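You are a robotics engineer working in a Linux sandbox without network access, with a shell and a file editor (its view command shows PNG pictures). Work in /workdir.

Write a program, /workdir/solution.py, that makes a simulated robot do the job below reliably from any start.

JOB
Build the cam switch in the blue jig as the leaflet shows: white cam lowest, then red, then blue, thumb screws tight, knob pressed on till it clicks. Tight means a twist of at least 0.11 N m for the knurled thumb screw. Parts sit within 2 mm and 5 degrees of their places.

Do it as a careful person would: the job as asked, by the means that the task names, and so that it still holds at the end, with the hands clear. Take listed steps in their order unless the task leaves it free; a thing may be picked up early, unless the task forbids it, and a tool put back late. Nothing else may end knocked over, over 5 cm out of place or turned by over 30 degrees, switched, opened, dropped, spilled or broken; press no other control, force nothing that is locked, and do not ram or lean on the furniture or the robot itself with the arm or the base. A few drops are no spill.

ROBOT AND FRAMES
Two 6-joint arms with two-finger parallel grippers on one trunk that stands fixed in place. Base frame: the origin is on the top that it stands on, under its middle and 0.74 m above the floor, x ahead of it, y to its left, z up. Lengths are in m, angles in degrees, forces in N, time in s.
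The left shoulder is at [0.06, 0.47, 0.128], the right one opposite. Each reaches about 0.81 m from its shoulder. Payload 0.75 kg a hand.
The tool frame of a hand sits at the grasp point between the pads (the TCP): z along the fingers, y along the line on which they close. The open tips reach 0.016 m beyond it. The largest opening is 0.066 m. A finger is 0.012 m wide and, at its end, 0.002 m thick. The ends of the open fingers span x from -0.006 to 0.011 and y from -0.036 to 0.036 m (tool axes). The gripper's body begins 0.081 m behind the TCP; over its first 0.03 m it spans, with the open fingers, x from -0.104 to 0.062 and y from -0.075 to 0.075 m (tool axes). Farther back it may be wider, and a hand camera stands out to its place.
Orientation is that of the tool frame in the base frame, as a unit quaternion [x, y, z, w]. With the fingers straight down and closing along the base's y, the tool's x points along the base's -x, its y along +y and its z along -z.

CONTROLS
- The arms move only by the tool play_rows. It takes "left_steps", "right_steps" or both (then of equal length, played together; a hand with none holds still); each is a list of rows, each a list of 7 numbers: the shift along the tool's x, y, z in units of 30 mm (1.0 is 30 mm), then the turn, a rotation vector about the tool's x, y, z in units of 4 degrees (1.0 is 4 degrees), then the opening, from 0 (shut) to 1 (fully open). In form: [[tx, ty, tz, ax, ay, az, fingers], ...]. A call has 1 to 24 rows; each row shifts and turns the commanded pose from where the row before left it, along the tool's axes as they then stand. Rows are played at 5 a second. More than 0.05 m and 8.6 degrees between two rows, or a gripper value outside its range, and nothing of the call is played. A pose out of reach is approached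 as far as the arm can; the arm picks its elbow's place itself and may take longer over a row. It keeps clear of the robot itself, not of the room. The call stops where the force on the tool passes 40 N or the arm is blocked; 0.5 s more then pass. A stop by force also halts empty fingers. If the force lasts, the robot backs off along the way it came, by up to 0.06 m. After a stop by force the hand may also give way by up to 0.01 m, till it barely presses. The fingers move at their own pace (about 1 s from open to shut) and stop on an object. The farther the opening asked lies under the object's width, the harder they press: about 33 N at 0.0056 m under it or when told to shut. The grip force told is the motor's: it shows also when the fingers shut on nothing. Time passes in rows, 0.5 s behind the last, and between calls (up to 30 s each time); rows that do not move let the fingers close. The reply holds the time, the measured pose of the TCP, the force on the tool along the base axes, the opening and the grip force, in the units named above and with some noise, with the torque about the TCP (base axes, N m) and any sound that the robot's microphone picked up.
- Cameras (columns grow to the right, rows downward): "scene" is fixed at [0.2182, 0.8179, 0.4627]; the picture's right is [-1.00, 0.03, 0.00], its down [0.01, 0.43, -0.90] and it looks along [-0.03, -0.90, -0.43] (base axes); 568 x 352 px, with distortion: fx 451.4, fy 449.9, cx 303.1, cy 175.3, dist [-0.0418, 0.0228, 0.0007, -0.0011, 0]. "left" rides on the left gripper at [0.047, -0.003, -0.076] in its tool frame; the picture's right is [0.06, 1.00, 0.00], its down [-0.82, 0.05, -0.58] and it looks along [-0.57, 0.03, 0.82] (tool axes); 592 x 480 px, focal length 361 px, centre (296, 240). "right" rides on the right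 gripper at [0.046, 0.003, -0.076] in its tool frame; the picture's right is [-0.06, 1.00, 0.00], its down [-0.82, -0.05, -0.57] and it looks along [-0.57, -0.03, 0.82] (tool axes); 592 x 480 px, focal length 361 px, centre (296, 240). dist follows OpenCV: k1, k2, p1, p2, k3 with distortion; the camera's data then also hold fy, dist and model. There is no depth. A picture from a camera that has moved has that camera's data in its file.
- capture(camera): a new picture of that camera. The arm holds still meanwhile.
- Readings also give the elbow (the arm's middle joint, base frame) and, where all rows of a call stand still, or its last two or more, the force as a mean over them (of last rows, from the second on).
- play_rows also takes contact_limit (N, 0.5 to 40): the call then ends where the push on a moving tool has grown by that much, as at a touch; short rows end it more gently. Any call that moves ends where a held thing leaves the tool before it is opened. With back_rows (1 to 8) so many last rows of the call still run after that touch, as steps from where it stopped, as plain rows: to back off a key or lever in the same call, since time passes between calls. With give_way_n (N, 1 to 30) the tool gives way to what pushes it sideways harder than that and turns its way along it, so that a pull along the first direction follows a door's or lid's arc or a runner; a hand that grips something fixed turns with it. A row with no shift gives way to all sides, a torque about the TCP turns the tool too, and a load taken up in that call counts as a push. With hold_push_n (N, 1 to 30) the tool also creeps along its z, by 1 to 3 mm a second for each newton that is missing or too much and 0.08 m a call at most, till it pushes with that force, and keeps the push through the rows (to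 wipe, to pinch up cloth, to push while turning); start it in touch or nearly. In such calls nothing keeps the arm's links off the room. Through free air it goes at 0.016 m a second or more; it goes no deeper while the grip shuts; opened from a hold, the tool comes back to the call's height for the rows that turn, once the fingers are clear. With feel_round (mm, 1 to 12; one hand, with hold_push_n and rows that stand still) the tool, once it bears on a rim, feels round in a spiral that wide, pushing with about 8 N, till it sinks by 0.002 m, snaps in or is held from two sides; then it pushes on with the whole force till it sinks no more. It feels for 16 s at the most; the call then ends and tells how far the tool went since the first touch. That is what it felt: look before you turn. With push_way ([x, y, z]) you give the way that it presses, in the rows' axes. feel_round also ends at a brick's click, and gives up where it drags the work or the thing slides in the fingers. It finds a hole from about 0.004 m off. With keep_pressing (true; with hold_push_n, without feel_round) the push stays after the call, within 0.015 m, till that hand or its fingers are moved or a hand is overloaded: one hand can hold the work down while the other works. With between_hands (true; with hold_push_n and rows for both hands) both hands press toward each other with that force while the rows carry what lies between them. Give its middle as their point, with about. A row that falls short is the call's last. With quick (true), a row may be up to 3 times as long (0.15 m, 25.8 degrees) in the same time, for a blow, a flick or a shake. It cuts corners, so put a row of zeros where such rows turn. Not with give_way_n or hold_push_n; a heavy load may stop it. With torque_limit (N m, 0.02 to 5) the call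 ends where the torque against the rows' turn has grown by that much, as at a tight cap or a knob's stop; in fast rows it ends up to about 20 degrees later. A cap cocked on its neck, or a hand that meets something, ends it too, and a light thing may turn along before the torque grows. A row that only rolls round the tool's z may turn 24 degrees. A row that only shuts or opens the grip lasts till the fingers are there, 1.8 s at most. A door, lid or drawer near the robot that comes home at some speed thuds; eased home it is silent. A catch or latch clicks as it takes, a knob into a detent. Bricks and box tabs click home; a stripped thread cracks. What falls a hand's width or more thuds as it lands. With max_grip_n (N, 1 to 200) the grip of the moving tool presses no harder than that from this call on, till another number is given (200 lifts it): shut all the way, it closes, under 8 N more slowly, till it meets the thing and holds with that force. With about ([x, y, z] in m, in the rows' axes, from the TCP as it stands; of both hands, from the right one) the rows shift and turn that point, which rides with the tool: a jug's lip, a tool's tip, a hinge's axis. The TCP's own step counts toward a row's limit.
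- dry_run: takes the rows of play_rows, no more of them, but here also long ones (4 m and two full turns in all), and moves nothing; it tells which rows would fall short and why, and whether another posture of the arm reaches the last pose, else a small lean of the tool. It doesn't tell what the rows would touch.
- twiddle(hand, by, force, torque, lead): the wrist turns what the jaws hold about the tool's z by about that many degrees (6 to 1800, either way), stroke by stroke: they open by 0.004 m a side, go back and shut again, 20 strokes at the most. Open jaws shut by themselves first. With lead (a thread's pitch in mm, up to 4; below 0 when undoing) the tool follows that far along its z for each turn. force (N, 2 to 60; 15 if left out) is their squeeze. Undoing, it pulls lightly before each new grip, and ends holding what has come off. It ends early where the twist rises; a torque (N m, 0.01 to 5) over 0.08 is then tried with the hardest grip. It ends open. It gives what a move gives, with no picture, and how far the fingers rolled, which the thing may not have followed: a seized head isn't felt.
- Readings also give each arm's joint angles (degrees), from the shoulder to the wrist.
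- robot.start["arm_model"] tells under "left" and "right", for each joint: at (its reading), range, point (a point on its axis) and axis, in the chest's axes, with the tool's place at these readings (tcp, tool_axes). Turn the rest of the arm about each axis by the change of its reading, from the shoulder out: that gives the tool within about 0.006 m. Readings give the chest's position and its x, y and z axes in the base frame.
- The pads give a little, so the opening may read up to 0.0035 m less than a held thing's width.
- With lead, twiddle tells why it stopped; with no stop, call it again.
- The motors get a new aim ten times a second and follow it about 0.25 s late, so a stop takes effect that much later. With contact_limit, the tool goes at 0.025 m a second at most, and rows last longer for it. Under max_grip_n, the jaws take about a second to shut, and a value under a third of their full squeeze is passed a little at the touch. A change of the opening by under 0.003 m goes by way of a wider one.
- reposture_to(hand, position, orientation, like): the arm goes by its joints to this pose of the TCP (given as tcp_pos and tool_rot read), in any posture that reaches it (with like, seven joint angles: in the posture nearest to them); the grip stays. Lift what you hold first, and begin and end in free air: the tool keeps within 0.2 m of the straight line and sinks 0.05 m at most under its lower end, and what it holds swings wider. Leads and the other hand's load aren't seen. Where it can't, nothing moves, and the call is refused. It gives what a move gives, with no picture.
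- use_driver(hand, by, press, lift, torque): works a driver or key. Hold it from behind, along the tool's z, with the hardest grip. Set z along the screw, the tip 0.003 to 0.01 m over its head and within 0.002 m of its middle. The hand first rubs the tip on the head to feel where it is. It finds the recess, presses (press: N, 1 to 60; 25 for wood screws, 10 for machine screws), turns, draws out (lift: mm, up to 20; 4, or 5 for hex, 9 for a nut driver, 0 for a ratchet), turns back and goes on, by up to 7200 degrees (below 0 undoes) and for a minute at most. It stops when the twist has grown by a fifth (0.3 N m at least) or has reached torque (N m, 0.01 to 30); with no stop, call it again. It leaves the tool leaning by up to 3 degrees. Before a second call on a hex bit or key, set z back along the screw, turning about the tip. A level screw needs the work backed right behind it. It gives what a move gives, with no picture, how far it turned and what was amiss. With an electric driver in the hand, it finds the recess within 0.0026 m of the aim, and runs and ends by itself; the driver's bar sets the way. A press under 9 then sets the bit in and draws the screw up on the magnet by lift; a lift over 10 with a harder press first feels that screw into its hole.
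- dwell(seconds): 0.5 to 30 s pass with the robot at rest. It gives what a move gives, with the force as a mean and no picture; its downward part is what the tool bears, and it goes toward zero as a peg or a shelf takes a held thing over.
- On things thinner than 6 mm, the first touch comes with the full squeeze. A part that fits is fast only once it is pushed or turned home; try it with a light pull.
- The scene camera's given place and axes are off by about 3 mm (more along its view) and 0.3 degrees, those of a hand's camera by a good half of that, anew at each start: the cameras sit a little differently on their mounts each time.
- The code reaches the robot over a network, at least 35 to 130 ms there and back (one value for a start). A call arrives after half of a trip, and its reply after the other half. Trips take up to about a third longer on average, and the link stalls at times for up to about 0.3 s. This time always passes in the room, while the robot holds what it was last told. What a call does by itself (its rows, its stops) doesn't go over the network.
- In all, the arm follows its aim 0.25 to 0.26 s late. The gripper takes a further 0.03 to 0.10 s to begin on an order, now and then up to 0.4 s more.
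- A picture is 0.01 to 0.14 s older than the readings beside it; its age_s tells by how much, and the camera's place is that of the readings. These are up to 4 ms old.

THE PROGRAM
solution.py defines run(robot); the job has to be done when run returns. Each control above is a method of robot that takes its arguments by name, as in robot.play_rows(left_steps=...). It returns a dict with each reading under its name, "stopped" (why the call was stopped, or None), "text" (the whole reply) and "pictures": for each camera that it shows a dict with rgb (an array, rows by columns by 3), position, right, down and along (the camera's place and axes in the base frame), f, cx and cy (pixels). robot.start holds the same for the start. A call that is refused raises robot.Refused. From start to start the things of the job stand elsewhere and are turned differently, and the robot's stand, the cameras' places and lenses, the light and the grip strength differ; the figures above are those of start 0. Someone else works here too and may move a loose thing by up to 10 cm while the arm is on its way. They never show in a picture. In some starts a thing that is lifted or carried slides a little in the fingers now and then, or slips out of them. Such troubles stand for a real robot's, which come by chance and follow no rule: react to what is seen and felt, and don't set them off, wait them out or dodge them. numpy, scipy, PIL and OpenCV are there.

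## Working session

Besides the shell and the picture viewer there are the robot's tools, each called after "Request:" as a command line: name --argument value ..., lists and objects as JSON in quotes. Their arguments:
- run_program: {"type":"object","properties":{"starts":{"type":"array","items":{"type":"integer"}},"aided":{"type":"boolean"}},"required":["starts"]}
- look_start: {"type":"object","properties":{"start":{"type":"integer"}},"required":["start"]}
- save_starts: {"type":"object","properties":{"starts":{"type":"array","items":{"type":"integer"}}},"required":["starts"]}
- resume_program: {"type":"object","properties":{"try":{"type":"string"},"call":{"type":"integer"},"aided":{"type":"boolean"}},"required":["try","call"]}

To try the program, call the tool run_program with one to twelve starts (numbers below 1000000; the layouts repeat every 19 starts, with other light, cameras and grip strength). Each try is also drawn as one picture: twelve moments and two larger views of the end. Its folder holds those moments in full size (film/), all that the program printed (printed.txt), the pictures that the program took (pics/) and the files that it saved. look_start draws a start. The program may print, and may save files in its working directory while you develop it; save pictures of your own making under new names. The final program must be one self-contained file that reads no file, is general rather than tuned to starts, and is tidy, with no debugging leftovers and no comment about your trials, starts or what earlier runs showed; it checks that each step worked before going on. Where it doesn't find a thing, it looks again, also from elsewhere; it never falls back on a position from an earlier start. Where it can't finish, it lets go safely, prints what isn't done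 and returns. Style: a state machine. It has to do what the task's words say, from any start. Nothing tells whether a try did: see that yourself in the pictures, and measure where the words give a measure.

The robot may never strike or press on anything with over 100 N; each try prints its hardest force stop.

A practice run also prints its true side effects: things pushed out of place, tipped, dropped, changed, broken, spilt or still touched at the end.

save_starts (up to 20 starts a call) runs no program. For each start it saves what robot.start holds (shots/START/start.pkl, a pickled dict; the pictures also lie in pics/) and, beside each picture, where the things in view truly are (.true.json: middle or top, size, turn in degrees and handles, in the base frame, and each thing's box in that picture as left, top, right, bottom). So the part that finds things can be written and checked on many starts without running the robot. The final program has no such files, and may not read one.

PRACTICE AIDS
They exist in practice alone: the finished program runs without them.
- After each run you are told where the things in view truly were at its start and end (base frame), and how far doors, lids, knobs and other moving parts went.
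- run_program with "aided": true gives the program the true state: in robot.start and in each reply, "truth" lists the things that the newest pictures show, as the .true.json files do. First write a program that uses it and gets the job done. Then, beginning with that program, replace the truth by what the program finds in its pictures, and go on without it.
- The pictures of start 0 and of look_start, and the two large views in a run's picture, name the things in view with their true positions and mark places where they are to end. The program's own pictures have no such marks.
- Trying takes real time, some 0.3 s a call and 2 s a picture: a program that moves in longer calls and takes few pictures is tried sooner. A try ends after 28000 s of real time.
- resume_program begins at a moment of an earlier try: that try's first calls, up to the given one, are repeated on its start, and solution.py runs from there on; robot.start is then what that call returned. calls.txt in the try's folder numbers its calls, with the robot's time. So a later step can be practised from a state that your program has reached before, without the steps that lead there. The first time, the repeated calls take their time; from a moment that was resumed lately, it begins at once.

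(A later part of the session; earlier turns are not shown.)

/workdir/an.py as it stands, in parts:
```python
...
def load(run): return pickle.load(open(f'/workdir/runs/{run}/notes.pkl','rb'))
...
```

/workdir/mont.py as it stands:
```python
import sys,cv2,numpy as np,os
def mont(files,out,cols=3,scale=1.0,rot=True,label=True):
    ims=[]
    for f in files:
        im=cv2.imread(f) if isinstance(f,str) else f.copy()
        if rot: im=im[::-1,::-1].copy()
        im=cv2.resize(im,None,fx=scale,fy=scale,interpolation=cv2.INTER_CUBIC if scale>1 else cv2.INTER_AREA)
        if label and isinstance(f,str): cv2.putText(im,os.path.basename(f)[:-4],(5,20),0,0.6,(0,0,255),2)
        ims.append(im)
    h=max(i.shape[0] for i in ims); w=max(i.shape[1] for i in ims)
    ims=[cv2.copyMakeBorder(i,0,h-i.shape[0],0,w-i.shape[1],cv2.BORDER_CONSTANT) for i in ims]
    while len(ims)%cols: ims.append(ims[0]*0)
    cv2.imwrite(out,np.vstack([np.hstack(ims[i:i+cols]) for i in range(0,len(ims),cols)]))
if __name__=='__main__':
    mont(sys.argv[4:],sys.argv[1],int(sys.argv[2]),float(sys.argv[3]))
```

Request:
run_program --starts '[55,44,46,53,49,54,42,38,41,47,50,52]' --aided true

```text
start 55: the program ran to its end; ended at 1567 s after 1174 calls; force stops 0; side effects: none; picture: runs/023_start55/film.png
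truly, at the start (base frame, m): switch foot middle [0.224, -0.036, 0.014], turned 80.0 degrees; contact deck middle [0.157, -0.149, 0.012], turned 69.0 degrees; white cam middle [0.272, 0.092, 0.013], turned 106.0 degrees; contact bridge middle [0.269, 0.05, 0.007], turned 70.0 degrees; contact bridge middle [0.103, 0.09, 0.007], turned 49.0 degrees; contact deck middle [0.162, -0.325, 0.012], turned 135.0 degrees; red cam middle [0.179, 0.22, 0.013], turned 96.0 degrees; contact bridge middle [0.15, 0.057, 0.007], turned 85.0 degrees; contact bridge middle [0.045, 0.082, 0.007], turned 109.0 degrees; contact deck middle [0.064, -0.215, 0.012], turned 117.0 degrees; blue cam middle [0.282, 0.143, 0.013], turned 165.0 degrees; contact bridge middle [0.153, 0.09, 0.007], turned 89.0 degrees; contact bridge middle [0.147, 0.137, 0.007], turned 103.0 degrees; detent housing middle [0.26, -0.291, 0.01], turned 118.0 degrees; star wheel middle [0.236, 0.272, 0.02], turned 140.0 degrees; front plate middle [-0.067, -0.247, 0.007], turned 86.0 degrees
truly, at the end (base frame, m): switch foot middle [0.11, -0.02, 0.03], turned 90.0 degrees; contact deck middle [0.111, -0.02, 0.081], turned 90.0 degrees; contact deck middle [0.11, -0.02, 0.045], turned 90.0 degrees; contact deck middle [0.11, -0.02, 0.063], turned 90.0 degrees; detent housing middle [0.111, -0.02, 0.097], turned 90.0 degrees; front plate middle [0.111, -0.02, 0.109], turned 90.0 degrees; dial ring middle [0.111, -0.02, 0.115], turned 90.0 degrees; knurled thumb screw middle [0.131, -0.041, 0.076], turned -80.0 degrees; knurled thumb screw middle [0.089, 0.001, 0.076], turned 39.0 degrees; bar knob middle [0.111, -0.02, 0.134], turned -90.0 degrees
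['finish', 20]

start 44: the program ran to its end; ended at 1496 s after 1132 calls; force stops 0; side effects: none; picture: runs/023_start44/film.png
truly, at the start (base frame, m): switch foot middle [0.287, -0.039, 0.014], turned 91.0 degrees; contact deck middle [0.236, -0.149, 0.012], turned 82.0 degrees; white cam middle [0.173, -0.042, 0.013], turned 123.0 degrees; contact bridge middle [0.189, 0.067, 0.007], turned 102.0 degrees; contact bridge middle [0.17, 0.113, 0.007], turned 57.0 degrees; contact deck middle [0.171, -0.234, 0.012], turned 87.0 degrees; red cam middle [0.173, 0.022, 0.013], turned 85.0 degrees; contact bridge middle [0.285, 0.108, 0.007], turned 78.0 degrees; contact bridge middle [0.259, 0.031, 0.007], turned 70.0 degrees; contact deck middle [-0.002, -0.169, 0.012], turned 67.0 degrees; blue cam middle [0.154, 0.181, 0.013], turned 133.0 degrees; contact bridge middle [0.233, 0.129, 0.007], turned 86.0 degrees; contact bridge middle [0.058, 0.246, 0.007], turned 90.0 degrees; detent housing middle [0.278, -0.247, 0.01], turned 60.0 degrees; star wheel middle [0.317, 0.271, 0.02], turned 127.0 degrees; front plate middle [0.041, -0.296, 0.007], turned 51.0 degrees
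truly, at the end (base frame, m): switch foot middle [0.11, -0.02, 0.03], turned 90.0 degrees; contact deck middle [0.11, -0.02, 0.081], turned 90.0 degrees; contact deck middle [0.11, -0.02, 0.045], turned 90.0 degrees; contact deck middle [0.11, -0.02, 0.063], turned 90.0 degrees; detent housing middle [0.111, -0.02, 0.097], turned 90.0 degrees; front plate middle [0.111, -0.02, 0.109], turned 90.0 degrees; dial ring middle [0.111, -0.02, 0.115], turned 90.0 degrees; knurled thumb screw middle [0.131, -0.041, 0.076], turned -29.0 degrees; knurled thumb screw middle [0.089, 0.001, 0.076], turned 29.0 degrees; bar knob middle [0.111, -0.02, 0.134], turned -90.0 degrees
['finish', 20]

start 46: the program ran to its end; ended at 1541 s after 1227 calls; force stops 0; side effects: none; picture: runs/023_start46/film.png
truly, at the start (base frame, m): switch foot middle [0.258, -0.082, 0.014], turned 123.0 degrees; contact deck middle [0.14, -0.159, 0.012], turned 93.0 degrees; white cam middle [0.31, 0.051, 0.013], turned 104.0 degrees; contact bridge middle [0.093, 0.075, 0.007], turned 106.0 degrees; contact bridge middle [0.199, 0.088, 0.007], turned 112.0 degrees; contact deck middle [0.073, -0.302, 0.012], turned 88.0 degrees; red cam middle [0.309, 0.142, 0.013], turned 67.0 degrees; contact bridge middle [0.165, 0.121, 0.007], turned 101.0 degrees; contact bridge middle [0.249, 0.062, 0.007], turned 117.0 degrees; contact deck middle [0.017, -0.139, 0.012], turned 102.0 degrees; blue cam middle [0.299, 0.229, 0.013], turned 126.0 degrees; contact bridge middle [0.149, 0.181, 0.007], turned 117.0 degrees; contact bridge middle [0.213, 0.139, 0.007], turned 114.0 degrees; detent housing middle [0.285, -0.28, 0.01], turned 106.0 degrees; star wheel middle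 [0.317, 0.294, 0.02], turned 129.0 degrees; front plate middle [-0.022, -0.282, 0.007], turned 82.0 degrees
truly, at the end (base frame, m): switch foot middle [0.11, -0.02, 0.03], turned 90.0 degrees; contact deck middle [0.11, -0.02, 0.063], turned 90.0 degrees; contact deck middle [0.11, -0.02, 0.045], turned 90.0 degrees; contact deck middle [0.11, -0.02, 0.081], turned 90.0 degrees; detent housing middle [0.111, -0.02, 0.097], turned 90.0 degrees; front plate middle [0.111, -0.02, 0.109], turned 90.0 degrees; dial ring middle [0.111, -0.02, 0.115], turned 90.0 degrees; knurled thumb screw middle [0.131, -0.041, 0.076], turned -36.0 degrees; knurled thumb screw middle [0.089, 0.001, 0.076], turned 79.0 degrees; bar knob middle [0.111, -0.02, 0.134], turned -90.0 degrees
['finish', 20]

start 53: the program ran to its end; ended at 1574 s after 1255 calls; force stops 0; side effects: none; picture: runs/023_start53/film.png
truly, at the start (base frame, m): switch foot middle [0.3, -0.042, 0.014], turned 101.0 degrees; contact deck middle [0.193, -0.154, 0.012], turned 82.0 degrees; white cam middle [0.228, -0.038, 0.013], turned 120.0 degrees; contact bridge middle [0.226, 0.006, 0.007], turned 73.0 degrees; contact bridge middle [0.127, 0.097, 0.007], turned 103.0 degrees; contact deck middle [0.149, -0.241, 0.012], turned 104.0 degrees; red cam middle [0.275, 0.133, 0.013], turned 94.0 degrees; contact bridge middle [0.109, 0.215, 0.007], turned 93.0 degrees; contact bridge middle [0.273, 0.059, 0.007], turned 86.0 degrees; contact deck middle [0.053, -0.144, 0.012], turned 110.0 degrees; blue cam middle [0.215, 0.254, 0.013], turned 171.0 degrees; contact bridge middle [0.194, 0.207, 0.007], turned 86.0 degrees; contact bridge middle [0.179, 0.15, 0.007],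 turned 58.0 degrees; detent housing middle [0.282, -0.183, 0.01], turned 70.0 degrees; star wheel middle [0.301, 0.274, 0.02], turned 129.0 degrees; front plate middle [0.045, -0.276, 0.007], turned 111.0 degrees
truly, at the end (base frame, m): switch foot middle [0.11, -0.02, 0.03], turned 90.0 degrees; contact deck middle [0.11, -0.02, 0.081], turned 90.0 degrees; contact deck middle [0.11, -0.02, 0.045], turned 90.0 degrees; contact deck middle [0.11, -0.02, 0.063], turned 90.0 degrees; detent housing middle [0.111, -0.02, 0.097], turned 90.0 degrees; front plate middle [0.111, -0.02, 0.109], turned 90.0 degrees; dial ring middle [0.111, -0.02, 0.115], turned 90.0 degrees; knurled thumb screw middle [0.131, -0.041, 0.076], turned -21.0 degrees; knurled thumb screw middle [0.089, 0.001, 0.076], turned 120.0 degrees; bar knob middle [0.111, -0.02, 0.134], turned -90.0 degrees
['finish', 20]

start 49: the program ran to its end; ended at 1552 s after 1265 calls; force stops 0; side effects: none; picture: runs/023_start49/film.png
truly, at the start (base frame, m): switch foot middle [0.081, 0.083, 0.014], turned -80.0 degrees; contact deck middle [0.163, 0.183, 0.012], turned -84.0 degrees; white cam middle [0.117, 0.004, 0.013], turned -41.0 degrees; contact bridge middle [0.087, -0.068, 0.007], turned -62.0 degrees; contact bridge middle [0.156, -0.067, 0.007], turned -80.0 degrees; contact deck middle [0.16, 0.295, 0.012], turned -120.0 degrees; red cam middle [-0.01, -0.158, 0.013], turned -137.0 degrees; contact bridge middle [0.099, -0.169, 0.007], turned -107.0 degrees; contact bridge middle [0.069, -0.134, 0.007], turned -125.0 degrees; contact deck middle [0.342, 0.12, 0.012], turned -64.0 degrees; blue cam middle [0.14, -0.118, 0.013], turned -7.0 degrees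; contact bridge middle [0.081, -0.249, 0.007], turned -75.0 degrees; contact bridge middle [0.269, -0.211, 0.007], turned -84.0 degrees; detent housing middle [0.056, 0.282, 0.01], turned -96.0 degrees; star wheel middle [-0.015, -0.268, 0.02], turned -99.0 degrees; front plate middle [0.331, 0.226, 0.007], turned -69.0 degrees
truly, at the end (base frame, m): switch foot middle [0.19, 0.02, 0.03], turned -90.0 degrees; contact deck middle [0.19, 0.02, 0.063], turned -90.0 degrees; contact deck middle [0.19, 0.02, 0.045], turned -90.0 degrees; contact deck middle [0.19, 0.02, 0.081], turned -90.0 degrees; detent housing middle [0.189, 0.02, 0.097], turned -90.0 degrees; front plate middle [0.189, 0.02, 0.109], turned -90.0 degrees; dial ring middle [0.189, 0.02, 0.115], turned -90.0 degrees; knurled thumb screw middle [0.169, 0.041, 0.076], turned 131.0 degrees; knurled thumb screw middle [0.211, -0.001, 0.076], turned -150.0 degrees; bar knob middle [0.189, 0.02, 0.134], turned -89.0 degrees; leaflet middle [0.495, 0.088, 0.133], turned -91.0 degrees
['finish', 20]

start 54: the program ran to its end; ended at 469 s after 341 calls; force stops 0; side effects: none; picture: runs/023_start54/film.png
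truly, at the start (base frame, m): switch foot middle [0.282, -0.117, 0.014], turned 128.0 degrees; contact deck middle [0.173, -0.125, 0.012], turned 76.0 degrees; white cam middle [0.253, 0.092, 0.013], turned 97.0 degrees; contact bridge middle [0.297, 0.046, 0.007], turned 68.0 degrees; contact bridge middle [0.187, 0.064, 0.007], turned 60.0 degrees; contact deck middle [0.133, -0.295, 0.012], turned 85.0 degrees; red cam middle [0.304, 0.118, 0.013], turned 91.0 degrees; contact bridge middle [0.222, 0.145, 0.007], turned 63.0 degrees; contact bridge middle [0.14, 0.182, 0.007], turned 80.0 degrees; contact deck middle [0.033, -0.21, 0.012], turned 94.0 degrees; blue cam middle [0.317, 0.212, 0.013], turned 165.0 degrees; contact bridge middle [0.218, 0.216, 0.007], turned 66.0 degrees; contact bridge middle [0.069, 0.21, 0.007], turned 86.0 degrees; detent housing middle [0.284, -0.266, 0.01], turned 96.0 degrees; star wheel middle [0.26, 0.305, 0.02], turned 81.0 degrees; front plate middle [0.043, -0.302, 0.007], turned 56.0 degrees
truly, at the end (base frame, m): switch foot middle [0.11, -0.02, 0.03], turned 90.0 degrees; contact deck middle [0.109, -0.02, 0.064], turned 89.0 degrees; contact bridge middle [0.297, 0.046, 0.007], turned 68.0 degrees; contact deck middle [0.133, -0.295, 0.012], turned 85.0 degrees; red cam middle [0.109, -0.019, 0.068], turned 90.0 degrees; contact bridge middle [0.11, 0.001, 0.062], turned 89.0 degrees; contact bridge middle [0.14, 0.182, 0.007], turned 80.0 degrees; contact deck middle [0.11, -0.02, 0.046], turned 90.0 degrees; blue cam middle [0.317, 0.212, 0.013], turned 165.0 degrees; contact bridge middle [0.109, -0.041, 0.062], turned 89.0 degrees; detent housing middle [0.312, -0.224, 0.01], turned 97.0 degrees; star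 wheel middle [0.26, 0.305, 0.02], turned 81.0 degrees; front plate middle [0.043, -0.302, 0.007], turned 56.0 degrees; dial ring middle [0.177, 0.322, 0.005], turned 145.0 degrees; knurled thumb screw middle [0.049, 0.121, 0.054], turned 90.0 degrees; knurled thumb screw middle [0.049, 0.169, 0.054], turned 90.0 degrees
Not done: deck, bridge, bridge, blue cam, housing, star wheel, plate, screw, screw, dial ring, knob
['finish', 9]

start 42: the program ran to its end; ended at 1505 s after 1180 calls; force stops 0; side effects: none; picture: runs/023_start42/film.png
truly, at the start (base frame, m): switch foot middle [0.259, -0.061, 0.014], turned 117.0 degrees; contact deck middle [0.227, -0.171, 0.012], turned 113.0 degrees; white cam middle [0.151, 0.054, 0.013], turned 108.0 degrees; contact bridge middle [0.264, 0.101, 0.007], turned 62.0 degrees; contact bridge middle [0.158, 0.11, 0.007], turned 103.0 degrees; contact deck middle [0.146, -0.315, 0.012], turned 63.0 degrees; red cam middle [0.276, 0.171, 0.013], turned 90.0 degrees; contact bridge middle [0.216, 0.102, 0.007], turned 86.0 degrees; contact bridge middle [0.044, 0.063, 0.007], turned 82.0 degrees; contact deck middle [0.014, -0.142, 0.012], turned 99.0 degrees; blue cam middle [0.223, 0.256, 0.013], turned -169.0 degrees; contact bridge middle [0.188, 0.143, 0.007], turned 112.0 degrees; contact bridge middle [0.12, 0.239, 0.007], turned 70.0 degrees; detent housing middle [0.238, -0.302, 0.01], turned 102.0 degrees; star wheel middle [0.271, 0.29, 0.02], turned 87.0 degrees; front plate middle [-0.056, -0.243, 0.007], turned 78.0 degrees
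truly, at the end (base frame, m): switch foot middle [0.11, -0.02, 0.03], turned 90.0 degrees; contact deck middle [0.11, -0.02, 0.081], turned 90.0 degrees; contact deck middle [0.11, -0.02, 0.045], turned 90.0 degrees; contact deck middle [0.11, -0.02, 0.063], turned 90.0 degrees; detent housing middle [0.111, -0.02, 0.097], turned 90.0 degrees; front plate middle [0.111, -0.02, 0.109], turned 90.0 degrees; dial ring middle [0.111, -0.02, 0.115], turned 90.0 degrees; knurled thumb screw middle [0.131, -0.041, 0.076], turned -26.0 degrees; knurled thumb screw middle [0.089, 0.001, 0.076], turned 61.0 degrees; bar knob middle [0.111, -0.02, 0.134], turned -90.0 degrees
['finish', 20]

start 38: the program ran to its end; ended at 1498 s after 1171 calls; force stops 0; side effects: none; picture: runs/023_start38/film.png
truly, at the start (base frame, m): switch foot middle [0.183, -0.086, 0.014], turned 89.0 degrees; contact deck middle [0.175, -0.185, 0.012], turned 73.0 degrees; white cam middle [0.254, 0.0, 0.013], turned 81.0 degrees; contact bridge middle [0.204, -0.018, 0.007], turned 70.0 degrees; contact bridge middle [0.262, 0.074, 0.007], turned 55.0 degrees; contact deck middle [0.087, -0.296, 0.012], turned 94.0 degrees; red cam middle [0.303, 0.023, 0.013], turned 92.0 degrees; contact bridge middle [0.199, 0.116, 0.007], turned 118.0 degrees; contact bridge middle [0.186, 0.174, 0.007], turned 83.0 degrees; contact deck middle [0.001, -0.157, 0.012], turned 82.0 degrees; blue cam middle [0.313, 0.126, 0.013], turned -177.0 degrees; contact bridge middle [0.142, 0.166, 0.007], turned 109.0 degrees; contact bridge middle [0.153, 0.248, 0.007], turned 54.0 degrees; detent housing middle [0.296, -0.182, 0.01], turned 75.0 degrees; star wheel middle [0.295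, 0.268, 0.02], turned 87.0 degrees; front plate middle [-0.022, -0.256, 0.007], turned 86.0 degrees
truly, at the end (base frame, m): switch foot middle [0.11, -0.02, 0.03], turned 90.0 degrees; contact deck middle [0.11, -0.02, 0.063], turned 90.0 degrees; contact deck middle [0.11, -0.02, 0.045], turned 90.0 degrees; contact deck middle [0.11, -0.019, 0.081], turned 89.0 degrees; detent housing middle [0.111, -0.02, 0.097], turned 89.0 degrees; front plate middle [0.111, -0.02, 0.109], turned 89.0 degrees; dial ring middle [0.111, -0.02, 0.115], turned 89.0 degrees; knurled thumb screw middle [0.131, -0.041, 0.076], turned -45.0 degrees; knurled thumb screw middle [0.089, 0.001, 0.076], turned 60.0 degrees; bar knob middle [0.111, -0.02, 0.134], turned -91.0 degrees
['finish', 20]

start 41: the program did not end by itself; ended at 88 s after 51 calls; force stops 0; side effects: none; picture: runs/023_start41/film.png
truly, at the start (base frame, m): switch foot middle [0.048, 0.156, 0.014], turned -68.0 degrees; contact deck middle [0.15, 0.199, 0.012], turned -97.0 degrees; white cam middle [-0.008, -0.083, 0.013], turned -102.0 degrees; contact bridge middle [0.083, -0.118, 0.007], turned -61.0 degrees; contact bridge middle [0.259, -0.071, 0.007], turned -121.0 degrees; contact deck middle [0.128, 0.306, 0.012], turned -66.0 degrees; red cam middle [0.121, -0.033, 0.013], turned -97.0 degrees; contact bridge middle [0.169, -0.084, 0.007], turned -119.0 degrees; contact bridge middle [0.064, -0.071, 0.007], turned -58.0 degrees; contact deck middle [0.251, 0.122, 0.012], turned -50.0 degrees; blue cam middle [-0.018, -0.13, 0.013], turned -36.0 degrees; contact bridge middle [0.197, -0.251, 0.007], turned -83.0 degrees; contact bridge middle [0.134, -0.17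, 0.007], turned -88.0 degrees; detent housing middle [0.036, 0.286, 0.01], turned -73.0 degrees; star wheel middle [0.05, -0.28, 0.02], turned -54.0 degrees; front plate middle [0.237, 0.262, 0.007], turned -96.0 degrees
truly, at the end (base frame, m): switch foot middle [0.048, 0.156, 0.014], turned -68.0 degrees; contact deck middle [0.15, 0.199, 0.012], turned -97.0 degrees; white cam middle [-0.008, -0.083, 0.013], turned -102.0 degrees; contact bridge middle [0.083, -0.118, 0.007], turned -61.0 degrees; contact bridge middle [0.259, -0.071, 0.007], turned -121.0 degrees; contact deck middle [0.128, 0.306, 0.012], turned -66.0 degrees; red cam middle [0.121, -0.033, 0.013], turned -97.0 degrees; contact bridge middle [0.169, -0.084, 0.007], turned -119.0 degrees; contact bridge middle [0.064, -0.071, 0.007], turned -58.0 degrees; contact deck middle [0.251, 0.122, 0.012], turned -50.0 degrees; blue cam middle [-0.018, -0.13, 0.013], turned -36.0 degrees; contact bridge middle [0.197, -0.251, 0.007], turned -83.0 degrees; contact bridge middle [0.134, -0.17, 0.007], turned -88.0 degrees; detent housing middle [0.036, 0.286, 0.01], turned -73.0 degrees; star wheel middle [0.05, -0.28, 0.02], turned -54.0 degrees; front plate middle [0.237, 0.262, 0.007], turned -96.0 degrees

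start 47: the program ran to its end; ended at 1512 s after 1167 calls; force stops 0; side effects: none; picture: runs/023_start47/film.png
truly, at the start (base frame, m): switch foot middle [0.209, -0.023, 0.014], turned 108.0 degrees; contact deck middle [0.259, -0.117, 0.012], turned 86.0 degrees; white cam middle [0.291, 0.072, 0.013], turned 94.0 degrees; contact bridge middle [0.236, 0.079, 0.007], turned 61.0 degrees; contact bridge middle [0.026, 0.068, 0.007], turned 117.0 degrees; contact deck middle [0.156, -0.328, 0.012], turned 82.0 degrees; red cam middle [0.198, 0.226, 0.013], turned 39.0 degrees; contact bridge middle [0.224, 0.173, 0.007], turned 74.0 degrees; contact bridge middle [0.266, 0.113, 0.007], turned 86.0 degrees; contact deck middle [0.129, -0.139, 0.012], turned 60.0 degrees; blue cam middle [0.28, 0.15, 0.013], turned 148.0 degrees; contact bridge middle [0.159, 0.128, 0.007], turned 68.0 degrees; contact bridge middle [0.123, 0.167, 0.007], turned 107.0 degrees; detent housing middle [0.259, -0.251, 0.01], turned 89.0 degrees; star wheel middle [0.248, 0.277, 0.02], turned 79.0 degrees; front plate middle [0.005, -0.273, 0.007], turned 95.0 degrees
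truly, at the end (base frame, m): switch foot middle [0.11, -0.02, 0.03], turned 89.0 degrees; contact deck middle [0.11, -0.02, 0.063], turned 89.0 degrees; contact deck middle [0.11, -0.02, 0.045], turned 89.0 degrees; contact deck middle [0.11, -0.019, 0.081], turned 89.0 degrees; detent housing middle [0.111, -0.019, 0.097], turned 89.0 degrees; front plate middle [0.111, -0.02, 0.109], turned 89.0 degrees; dial ring middle [0.111, -0.019, 0.115], turned 89.0 degrees; knurled thumb screw middle [0.131, -0.041, 0.076], turned -51.0 degrees; knurled thumb screw middle [0.089, 0.001, 0.076], turned 60.0 degrees; bar knob middle [0.111, -0.02, 0.134], turned 89.0 degrees
['finish', 20]

start 50: the program ran to its end; ended at 1435 s after 1130 calls; force stops 0; side effects: none; picture: runs/023_start50/film.png
truly, at the start (base frame, m): switch foot middle [0.001, 0.162, 0.014], turned -79.0 degrees; contact deck middle [0.145, 0.166, 0.012], turned -96.0 degrees; white cam middle [0.012, -0.105, 0.013], turned -63.0 degrees; contact bridge middle [0.128, -0.008, 0.007], turned -115.0 degrees; contact bridge middle [0.255, -0.017, 0.007], turned -87.0 degrees; contact deck middle [0.175, 0.3, 0.012], turned -51.0 degrees; red cam middle [0.131, -0.131, 0.013], turned -91.0 degrees; contact bridge middle [0.106, -0.076, 0.007], turned -87.0 degrees; contact bridge middle [0.176, -0.128, 0.007], turned -78.0 degrees; contact deck middle [0.271, 0.073, 0.012], turned -72.0 degrees; blue cam middle [0.078, -0.161, 0.013], turned -47.0 degrees; contact bridge middle [0.146, -0.27, 0.007], turned -87.0 degrees; contact bridge middle [0.146, -0.192, 0.007], turned -64.0 degrees; detent housing middle [0.016, 0.272, 0.01], turned -76.0 degrees; star wheel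 middle [-0.006, -0.282, 0.02], turned -72.0 degrees; front plate middle [0.27, 0.317, 0.007], turned -115.0 degrees
truly, at the end (base frame, m): switch foot middle [0.19, 0.02, 0.03], turned -90.0 degrees; contact deck middle [0.19, 0.02, 0.063], turned -90.0 degrees; contact deck middle [0.19, 0.02, 0.045], turned -90.0 degrees; contact deck middle [0.19, 0.019, 0.081], turned 90.0 degrees; detent housing middle [0.189, 0.019, 0.097], turned -90.0 degrees; front plate middle [0.189, 0.019, 0.109], turned -90.0 degrees; dial ring middle [0.189, 0.019, 0.115], turned 90.0 degrees; knurled thumb screw middle [0.169, 0.041, 0.076], turned 136.0 degrees; knurled thumb screw middle [0.211, -0.001, 0.076], turned -59.0 degrees; bar knob middle [0.189, 0.019, 0.134], turned -90.0 degrees; leaflet middle [0.447, 0.158, 0.133], turned -86.0 degrees
['finish', 20]

start 52: the program ran to its end; ended at 1514 s after 1183 calls; force stops 0; side effects: none; picture: runs/023_start52/film.png
truly, at the start (base frame, m): switch foot middle [0.209, -0.057, 0.014], turned 95.0 degrees; contact deck middle [0.158, -0.182, 0.012], turned 59.0 degrees; white cam middle [0.326, 0.026, 0.013], turned 120.0 degrees; contact bridge middle [0.21, 0.101, 0.007], turned 109.0 degrees; contact bridge middle [0.268, 0.018, 0.007], turned 120.0 degrees; contact deck middle [0.117, -0.307, 0.012], turned 95.0 degrees; red cam middle [0.163, 0.052, 0.013], turned 60.0 degrees; contact bridge middle [0.218, 0.032, 0.007], turned 82.0 degrees; contact bridge middle [0.072, 0.07, 0.007], turned 110.0 degrees; contact deck middle [0.04, -0.146, 0.012], turned 124.0 degrees; blue cam middle [0.217, 0.236, 0.013], turned 131.0 degrees; contact bridge middle [0.151, 0.094, 0.007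], turned 87.0 degrees; contact bridge middle [0.121, 0.183, 0.007], turned 104.0 degrees; detent housing middle [0.274, -0.161, 0.01], turned 57.0 degrees; star wheel middle [0.162, 0.353, 0.02], turned 83.0 degrees; front plate middle [0.031, -0.286, 0.007], turned 68.0 degrees
truly, at the end (base frame, m): switch foot middle [0.11, -0.02, 0.03], turned 90.0 degrees; contact deck middle [0.11, -0.02, 0.063], turned 90.0 degrees; contact deck middle [0.11, -0.02, 0.045], turned 90.0 degrees; contact deck middle [0.11, -0.02, 0.081], turned 90.0 degrees; detent housing middle [0.111, -0.02, 0.097], turned 90.0 degrees; front plate middle [0.111, -0.02, 0.109], turned 90.0 degrees; dial ring middle [0.111, -0.02, 0.115], turned 90.0 degrees; knurled thumb screw middle [0.131, -0.041, 0.076], turned -42.0 degrees; knurled thumb screw middle [0.089, 0.001, 0.076], turned 60.0 degrees; bar knob middle [0.111, -0.02, 0.134], turned -90.0 degrees
['finish', 20]
```

```bash
cd /workdir; export OMP_NUM_THREADS=1; cat runs/023_start41/printed.txt | tail; tail -5 runs/023_start41/calls.txt; ls runs/023_start41; python an.py 023_start54 9-9 | cut -c1-400; python odd.py 023
```

```text
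47 80.9 s play_rows
48 81.0 s capture
49 82.8 s play_rows
50 83.0 s dry_run
51 88.3 s play_rows
calls.txt
film
film.png
pics
printed.txt
solution.py

[9 choose t446 c332]
[9 seek t446 c332]
[9 choose t458 c338]
[9 give_up t458 c338]
[9 finish t458 c338]
38 F25@('bring', 17) 0:inse>alig 14:appr>choo 14:brin>mend 14:choo>seek 17:leav>choo 18:tigh>choo 18:tigh>choo 18:tigh>choo 3slid[ 0.1 -2.2 -1.2] [14 bring c530 held left]
42 F28@('press', 19) 2:lift>set_ 4:inse>alig 17:leav>choo 18:tigh>choo 18:tigh>choo 18:tigh>choo
44 F27@('press', 19) 10:gras>let_ 10:appr>choo 16:gras>let_ 17:leav>choo 18:tigh>choo 18:tigh>choo 18:tigh>choo 18:appr>choo
46 F26@('press', 19) 15:brin>mend 15:choo>seek 16:gras>let_ 17:leav>choo 18:leav>choo 18:tigh>choo 18:tigh>choo 18:tigh>choo [15 bring c536 held left] 16slid[-2.8  0.9  1.9]
47 F26@('bring', 17) 9:appr>choo 9:appr>choo 15:lift>mend 15:choo>seek 17:leav>choo 17:inse>alig 18:tigh>choo 18:tigh>choo 18:tigh>choo 1slid[-0.  -5.  -0.2] 11slid[ 0.1  2.2 -0.5] [15 lift c557 held left] 18slid[-1.  -1.7 -3.8]
49 F25@('bring', 17) 17:leav>choo 18:leav>choo 18:leav>choo 18:leav>choo 18:tigh>choo 18:tigh>choo 18:leav>choo 18:tigh>choo
50 F26@('press', 19) 15:appr>choo 17:leav>choo 18:tigh>choo 18:tigh>choo 18:tigh>choo 14slid[ 0.  -1.9 -0.3] 16slid[ 3.7 -1.1 -1.8]
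52 F27@('press', 19) 17:leav>choo 18:leav>choo 18:tigh>choo 18:tigh>choo 18:tigh>choo 18:appr>choo 9slid[ 0.1 -6.3 -0.4] 15slid[ 0.  -2.3  0. ] 19slid[ 0.1 -1.7 -0.1]
53 F27@('reach_head', 18) 17:leav>choo 18:leav>choo 18:tigh>choo 18:leav>choo 18:tigh>choo 18:tigh>choo 17slid[-0.4 -1.4 -0.3] [18 run_down c951 ]
54 F18@('bring', 4) 3:appr>choo 9:choo>seek 9:choo>give
55 F27@('press', 19) 2:lift>set_ 14:brin>mend 14:choo>seek 17:leav>choo 18:tigh>choo 18:tigh>choo 18:tigh>choo 0slid[-0.1 -5.  -0.1] 5slid[ 0.2 -5.4 -0.8] [14 bring c557 held left] 16slid[-4.7 -3.4  2.8]
```

```bash
cd /workdir; export OMP_NUM_THREADS=1; cat > sk.py <<'E'
from an import *
for r in sorted(glob.glob(f'runs/{sys.argv[1]}_start*/notes.pkl')):
    N,C=load(r.split('/')[1]); line='';cur=None
    def scr(R,hand):
        T=[t for t in R.get('truth',[]) if 'screw' in t['name'] and np.hypot(*(np.array(t['centre'][:2])-R[hand+'_tcp_pos'][:2]))<0.028]
        return T[0] if T else None
    tot={0:0,1:0}
    for n in [n for n in N if n[3]=='stroke']:
        hand=[h for h in('left','right') if h+'_steps' in C[n[2]-1][1]][0]; R=C[n[2]-1][2]
        if cur!=n[11]: cur=n[11]; line+=f'\n  {"AB"[cur]} {hand}'; last=None
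        k=n[2]-2
        while C[k][1].get('max_grip_n') is None: k-=1
        a,b=scr(C[k][2],hand),scr(R,hand); d='-'
        if a and b:
            d=(a['yaw']-b['yaw']+30)%360-30
            if last is not None and abs((last-a['yaw']+180)%360-180)>6: line+=f' <{(last-a["yaw"]+180)%360-180:.0f}>'
            last=b['yaw']; tot[cur]+=d; d=f'{d:.0f}'
        line+=f' {"t" if n[5]<0.15 else "s" if n[4]<21 else "H"}{n[6]:.0f}:{100*n[9]:.0f}{"T" if "orque" in str(R["stopped"]) else "!" if R["stopped"] else ""}/{d}'
    if line: print(r[5:-10],tot,line)
E
python sk.py 023
```

```text
023_start38 {0: 2169.0, 1: 2307.0} 
  A left H229:4/227 H228:4/229 H228:5/228 H228:10/228 H229:0/229 H57:6/56
  B left H258:1/257 H257:4/258 H257:1/256 H257:-5/258 H257:5/256 H257:1/258 H257:2/257 H148:2/148 H60:5/60 H59:5/59 H59:10/59 H59:4/60 H58:23/55 H58:19/32 s59:-1/10 H59:24/2 H59:19/1 H59:16/1 H59:15/2 H59:11/10 H58:14/1 H51:-8!/0 t10:2T/1 t12:-2T/1
  A left H229:6/229 H228:3/230 H229:7/222 H64:10/64 H59:6/59 H59:12/60 H59:18/58 H59:5/45 H59:9/0 H59:2/1 H59:12/0 H59:5/1 H59:15/0 H59:11/0 H59:12/1 H59:12/1 H59:9/0 H59:2/1 t8:-3T/0 t7:-4T/0
  B left H59:19/1 H60:7/1 H49:-2!/1 t9:-2T/1 t8:-4T/1
023_start42 {0: 2167.0, 1: 2280.0} 
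  A left s229:6/227 s229:1/229 s229:1/227 s228:4/229 s229:2/228 s56:2/56
  B left s258:2/256 s257:4/257 s257:5/257 s257:-3/258 s257:4/256 s257:2/257 s257:7/257 s148:5/147 H60:2/60 H60:1/60 H59:2/60 H59:3/60 H59:9/52 H59:8/30 H59:5/1 H59:15/1 H59:14/1 H59:16/1 H59:17/1 H59:17/1 H58:17/1 H59:27/1 t20:-1T/1 t33:-2!/-1 H59:15/3 s60:-1!/1 s60:3/1 t3:-7T/0 t3:-8T/0
  A left s229:5/228 s229:4/228 s228:8/222 s64:10/64 H59:11/59 H59:13/59 H59:13/59 H59:9/41 H59:8/3 H59:9/1 H59:11/1 H59:12/1 H59:13/1 H59:10/1 H59:11/1 H59:7/0 H59:7/1 H59:6/1 t8:-9T/0 t8:-2T/0
  B left s60:-1!/0 s60:-3/0 s60:-2!/0 t3:-7T/0 t3:-17T/0
023_start44 {0: 2164.0, 1: 2286.0} 
  A left H243:2/244 H243:2/245 H243:2/247 H243:5/242 H228:0/231
  B left H257:2/256 H257:1/258 H257:3/255 H257:1/258 H257:2/255 H257:3/258 H257:3/255 H149:1/149 H60:-1/59 H59:4/60 H60:5/59 H59:3/59 H59:3/52 H59:18/39 H58:28/7 H58:18/2 H58:25/1 H58:23/1 H58:24/1 H60:5!/1 H60:1/0 s60:-1/1 t1:-8T/-1 t2:-6T/0
  A left H243:6/244 H243:5/243 H243:7/242 H59:8/59 H59:14/59 H58:16/58 H59:13/48 H58:16/0 H58:11/0 H59:14/0 H59:15/0 H58:19/0 H59:20/0 H59:15/1 H59:13/0 H59:20/0 H59:12/1 t13:-6T/0 t12:0T/0
  B left H58:18/1 H58:24/0 H58:22/0 t1:-7T/0 t2:-8T/0
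023_start46 {0: 2166.0, 1: 2300.0} 
  A left H229:-1/228 H229:-2/231 H228:2/228 H229:1/228 H229:2/230 H57:2/57
  B left H257:6/255 H257:3/259 H257:6/255 H257:3/258 H257:3/255 H257:7/259 H257:2/253 H149:-1/150 H60:1/59 H59:1/59 H59:8/55 H59:7/57 H59:17/53 H37:1!/8 H60:2/40 H59:3/1 H19:-4!/-1 H58:27/10 H58:24/2 H58:25/3 H59:25/2 H58:21/2 t54:10/1 t55:-3/1 H59:15/1 H59:12/1 H59:8/1 t2:-3T/1 t1:-9T/0
  A left H228:8/227 H228:0/228 H228:6/222 H64:9/64 H59:7/58 H58:11/58 H59:21/58 H59:19/49 H59:22/0 H59:18/0 H59:25/0 H58:18/0 H59:15/0 H59:18/0 H58:20/0 H59:17/0 H58:18/0 H59:18/0 t11:0T/0 t10:-3T/0
  B left H59:14/0 H60:2/0 H59:13/0 t2:-5T/0 t1:-9T/0
023_start47 {0: 2160.0, 1: 2311.0} 
  A left H229:5/228 H229:8/231 H229:3/227 H229:5/230 H228:2/230 H56:8/56
  B left H257:1/257 H257:2/258 H257:-3/256 H257:3/258 H257:1/257 H257:-3/258 H257:0/258 H149:-2/148 H60:5/59 H60:1/59 H60:0/60 H59:1/59 H59:8/59 H59:19/39 H59:9/14 H59:12/1 H58:15/1 H59:1/1 H60:1/1 H55:-4!/1 H60:7/2 H59:14/2 t16:-3T/1 t15:-9T/0
  A left H228:5/225 H229:8/230 H228:9/227 H64:4/61 H59:7/56 H59:11/58 H59:13/58 H59:16/43 H59:13/0 H59:12/0 H59:12/0 H59:9/0 H59:15/0 H59:13/0 H59:12/0 H59:6/0 H59:9/0 H59:9/0 t9:-4T/0 t9:-8T/0
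  B left H58:24/1 H60:6/1 H60:-5/0 t17:-7T/0 t16:-11T/0
023_start49 {0: 2161.0, 1: 2290.0} 
  A right H243:0/244 H243:-2/243 H243:4/242 H243:6/241 H229:4/229
  B right H257:3/258 <-9> H257:0/256 H257:1/258 H257:2/256 H257:2/258 H257:4/256 H257:-1/257 H148:4/148 H59:4/59 H59:7/60 H59:5/59 H59:7/59 H58:17/59 H20:-5!/7 H17:-3!/5 H59:4/12 H59:8/4 H54:-3!/0 H59:15/14 H59:12/2 H59:10/2 H59:12/1 t3:-1T/0 t2:-6T/-1
  A right H243:5/244 H243:4/242 H243:4/242 H59:11/58 H59:9/59 H59:12/58 H58:25/58 H25:-6!/-1 H28:1!/0 H49:-3!/-1 H24:-1T/-1 H30:-12T/-5 H59:-2!/6 H29:-14T/-4 H57:45/6 H27:-9T/-8 H58:41/9 t2:-13T/0 t2:-14T/0
  B right H60:-3/0 H59:14/1 H40:-2!/0 t2:-16T/0 t3:-10T/0
023_start50 {0: 2162.0, 1: 2300.0} 
  A right s257:0/256 s257:0/258 s257:3/254 s257:2/258 s170:9/171
  B right s257:1/259 s257:3/256 s257:1/258 s257:4/257 s258:8/256 s257:1/257 s258:3/255 s148:4/149 H60:0/59 H59:3/59 H60:3/59 H59:5/59 H59:10/57 H58:26/47 H58:26/2 H58:24/2 H58:25/1 H58:26/1 H58:21/1 H59:19/2 H59:19/2 H59:15/1 t1:-4T/0 t1:-10T/0
  A right s257:3/256 s257:6/256 s236:11/235 H59:9/59 H59:15/59 H59:18/58 H58:29/37 H59:0!/3 H59:20/1 H52:3!/0 H59:22/1 H58:21/0 H59:-2/0 H29:-1!/1 H59:22/0 H58:20/0 H58:21/0 t1:-12T/-1 t2:-9T/0
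  B right H37:-1!/0 H59:2/1 s59:5/0 t1:-7T/0 t1:-8T/0
023_start52 {0: 2178.0, 1: 2335.0} 
  A left H214:6/215 H214:2/215 H214:3/214 H214:2/213 H215:4/213 H128:5/129
  B left H257:0/255 H257:2/259 H257:2/255 H257:3/257 <-7> H257:3/259 H257:4/256 <-9> H257:4/258 H148:3/146 H59:0/60 H59:6/59 H59:2/60 H59:4/59 H59:5/59 H59:16/56 H59:15/23 H59:12/4 H38:-4!/1 H59:9/2 H59:8/1 H59:9/0 H59:8/1 H45:0!/0 t7:-10T/1 t7:-7T/0
  A left H214:1/213 H214:4/214 H214:4/214 H108:8/108 H59:12/59 H59:15/59 H59:15/58 H58:19/38 H59:12/9 H60:4/1 H59:6/1 H60:11/1 H60:1/1 H60:0/1 H59:8/1 H59:10/1 H60:6/1 H60:0/0 t3:-9T/-1 t2:-12T/0
  B left H60:4/1 H59:12/1 H59:10/1 t6:-9T/1 t6:-11T/0
023_start53 {0: 2159.0, 1: 2297.0} 
  A left s143:4/140 s143:3/145 s143:1/144 s142:9/141 s142:0/141 s143:6/144 s143:2/143 s143:5/141 s59:-1/59
  B left s243:5/241 s243:4/241 s243:-6/240 s243:1/240 s243:6/240 s243:1/239 s243:3/240 s243:2/241 H60:5/60 H59:5/60 H59:3/59 H59:7/60 H59:6/59 H58:22/58 H47:-6!/11 H59:17/2 H59:16/1 H58:12/1 H58:20/1 H59:4/1 H59:9/0 H60:-1!/0 t16:-3T/1 t16:-2T/0
  A left s157:6/155 s157:3/151 s157:4/149 s157:6/151 s123:12/122 H59:8/59 H59:12/59 H59:15/58 H59:16/39 H59:21/19 H60:3/0 H59:6/0 H52:-5!/-1 H59:20/0 H58:22/0 H59:19/0 H58:16/0 H59:6/0 H59:20/0 t15:-10T/0 t14:-5T/0
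  B left H58:23/1 H59:21/0 H59:22/0 t54:14/0 H58:19/1 H58:23/0 H58:24/0 t16:-5T/-1 t16:-11T/0
023_start55 {0: 2186.0, 1: 2299.0} 
  A left s214:3/215 s214:1/215 s214:4/214 s214:2/213 s215:4/214 s128:7/128
  B left s257:3/258 s257:-2/255 s257:4/260 s257:5/256 s257:4/259 s258:2/257 s257:-1/256 s148:3/149 H60:1/59 H59:0/59 H60:3/59 H59:7/59 H59:19/53 H59:11/38 H59:14/3 H59:15/3 H59:19/2 H59:19/2 H59:18/2 H58:21/2 H58:21/2 H59:16/2 t14:-3T/1 t15:0T/1
  A left s214:-3/214 s214:4/214 s214:7/215 s108:4/103 H59:12/59 H59:14/59 H59:16/59 H58:22/57 H58:24/7 H58:31/1 H58:26/0 H58:29/0 H58:27/0 H58:24/0 H58:29/0 H58:28/0 H58:24/0 H58:22/0 t1:-4T/-1 t2:-9T/0
  B left H58:18/1 H59:6/1 H59:21/0 t13:-7T/0 t13:-4T/0
```

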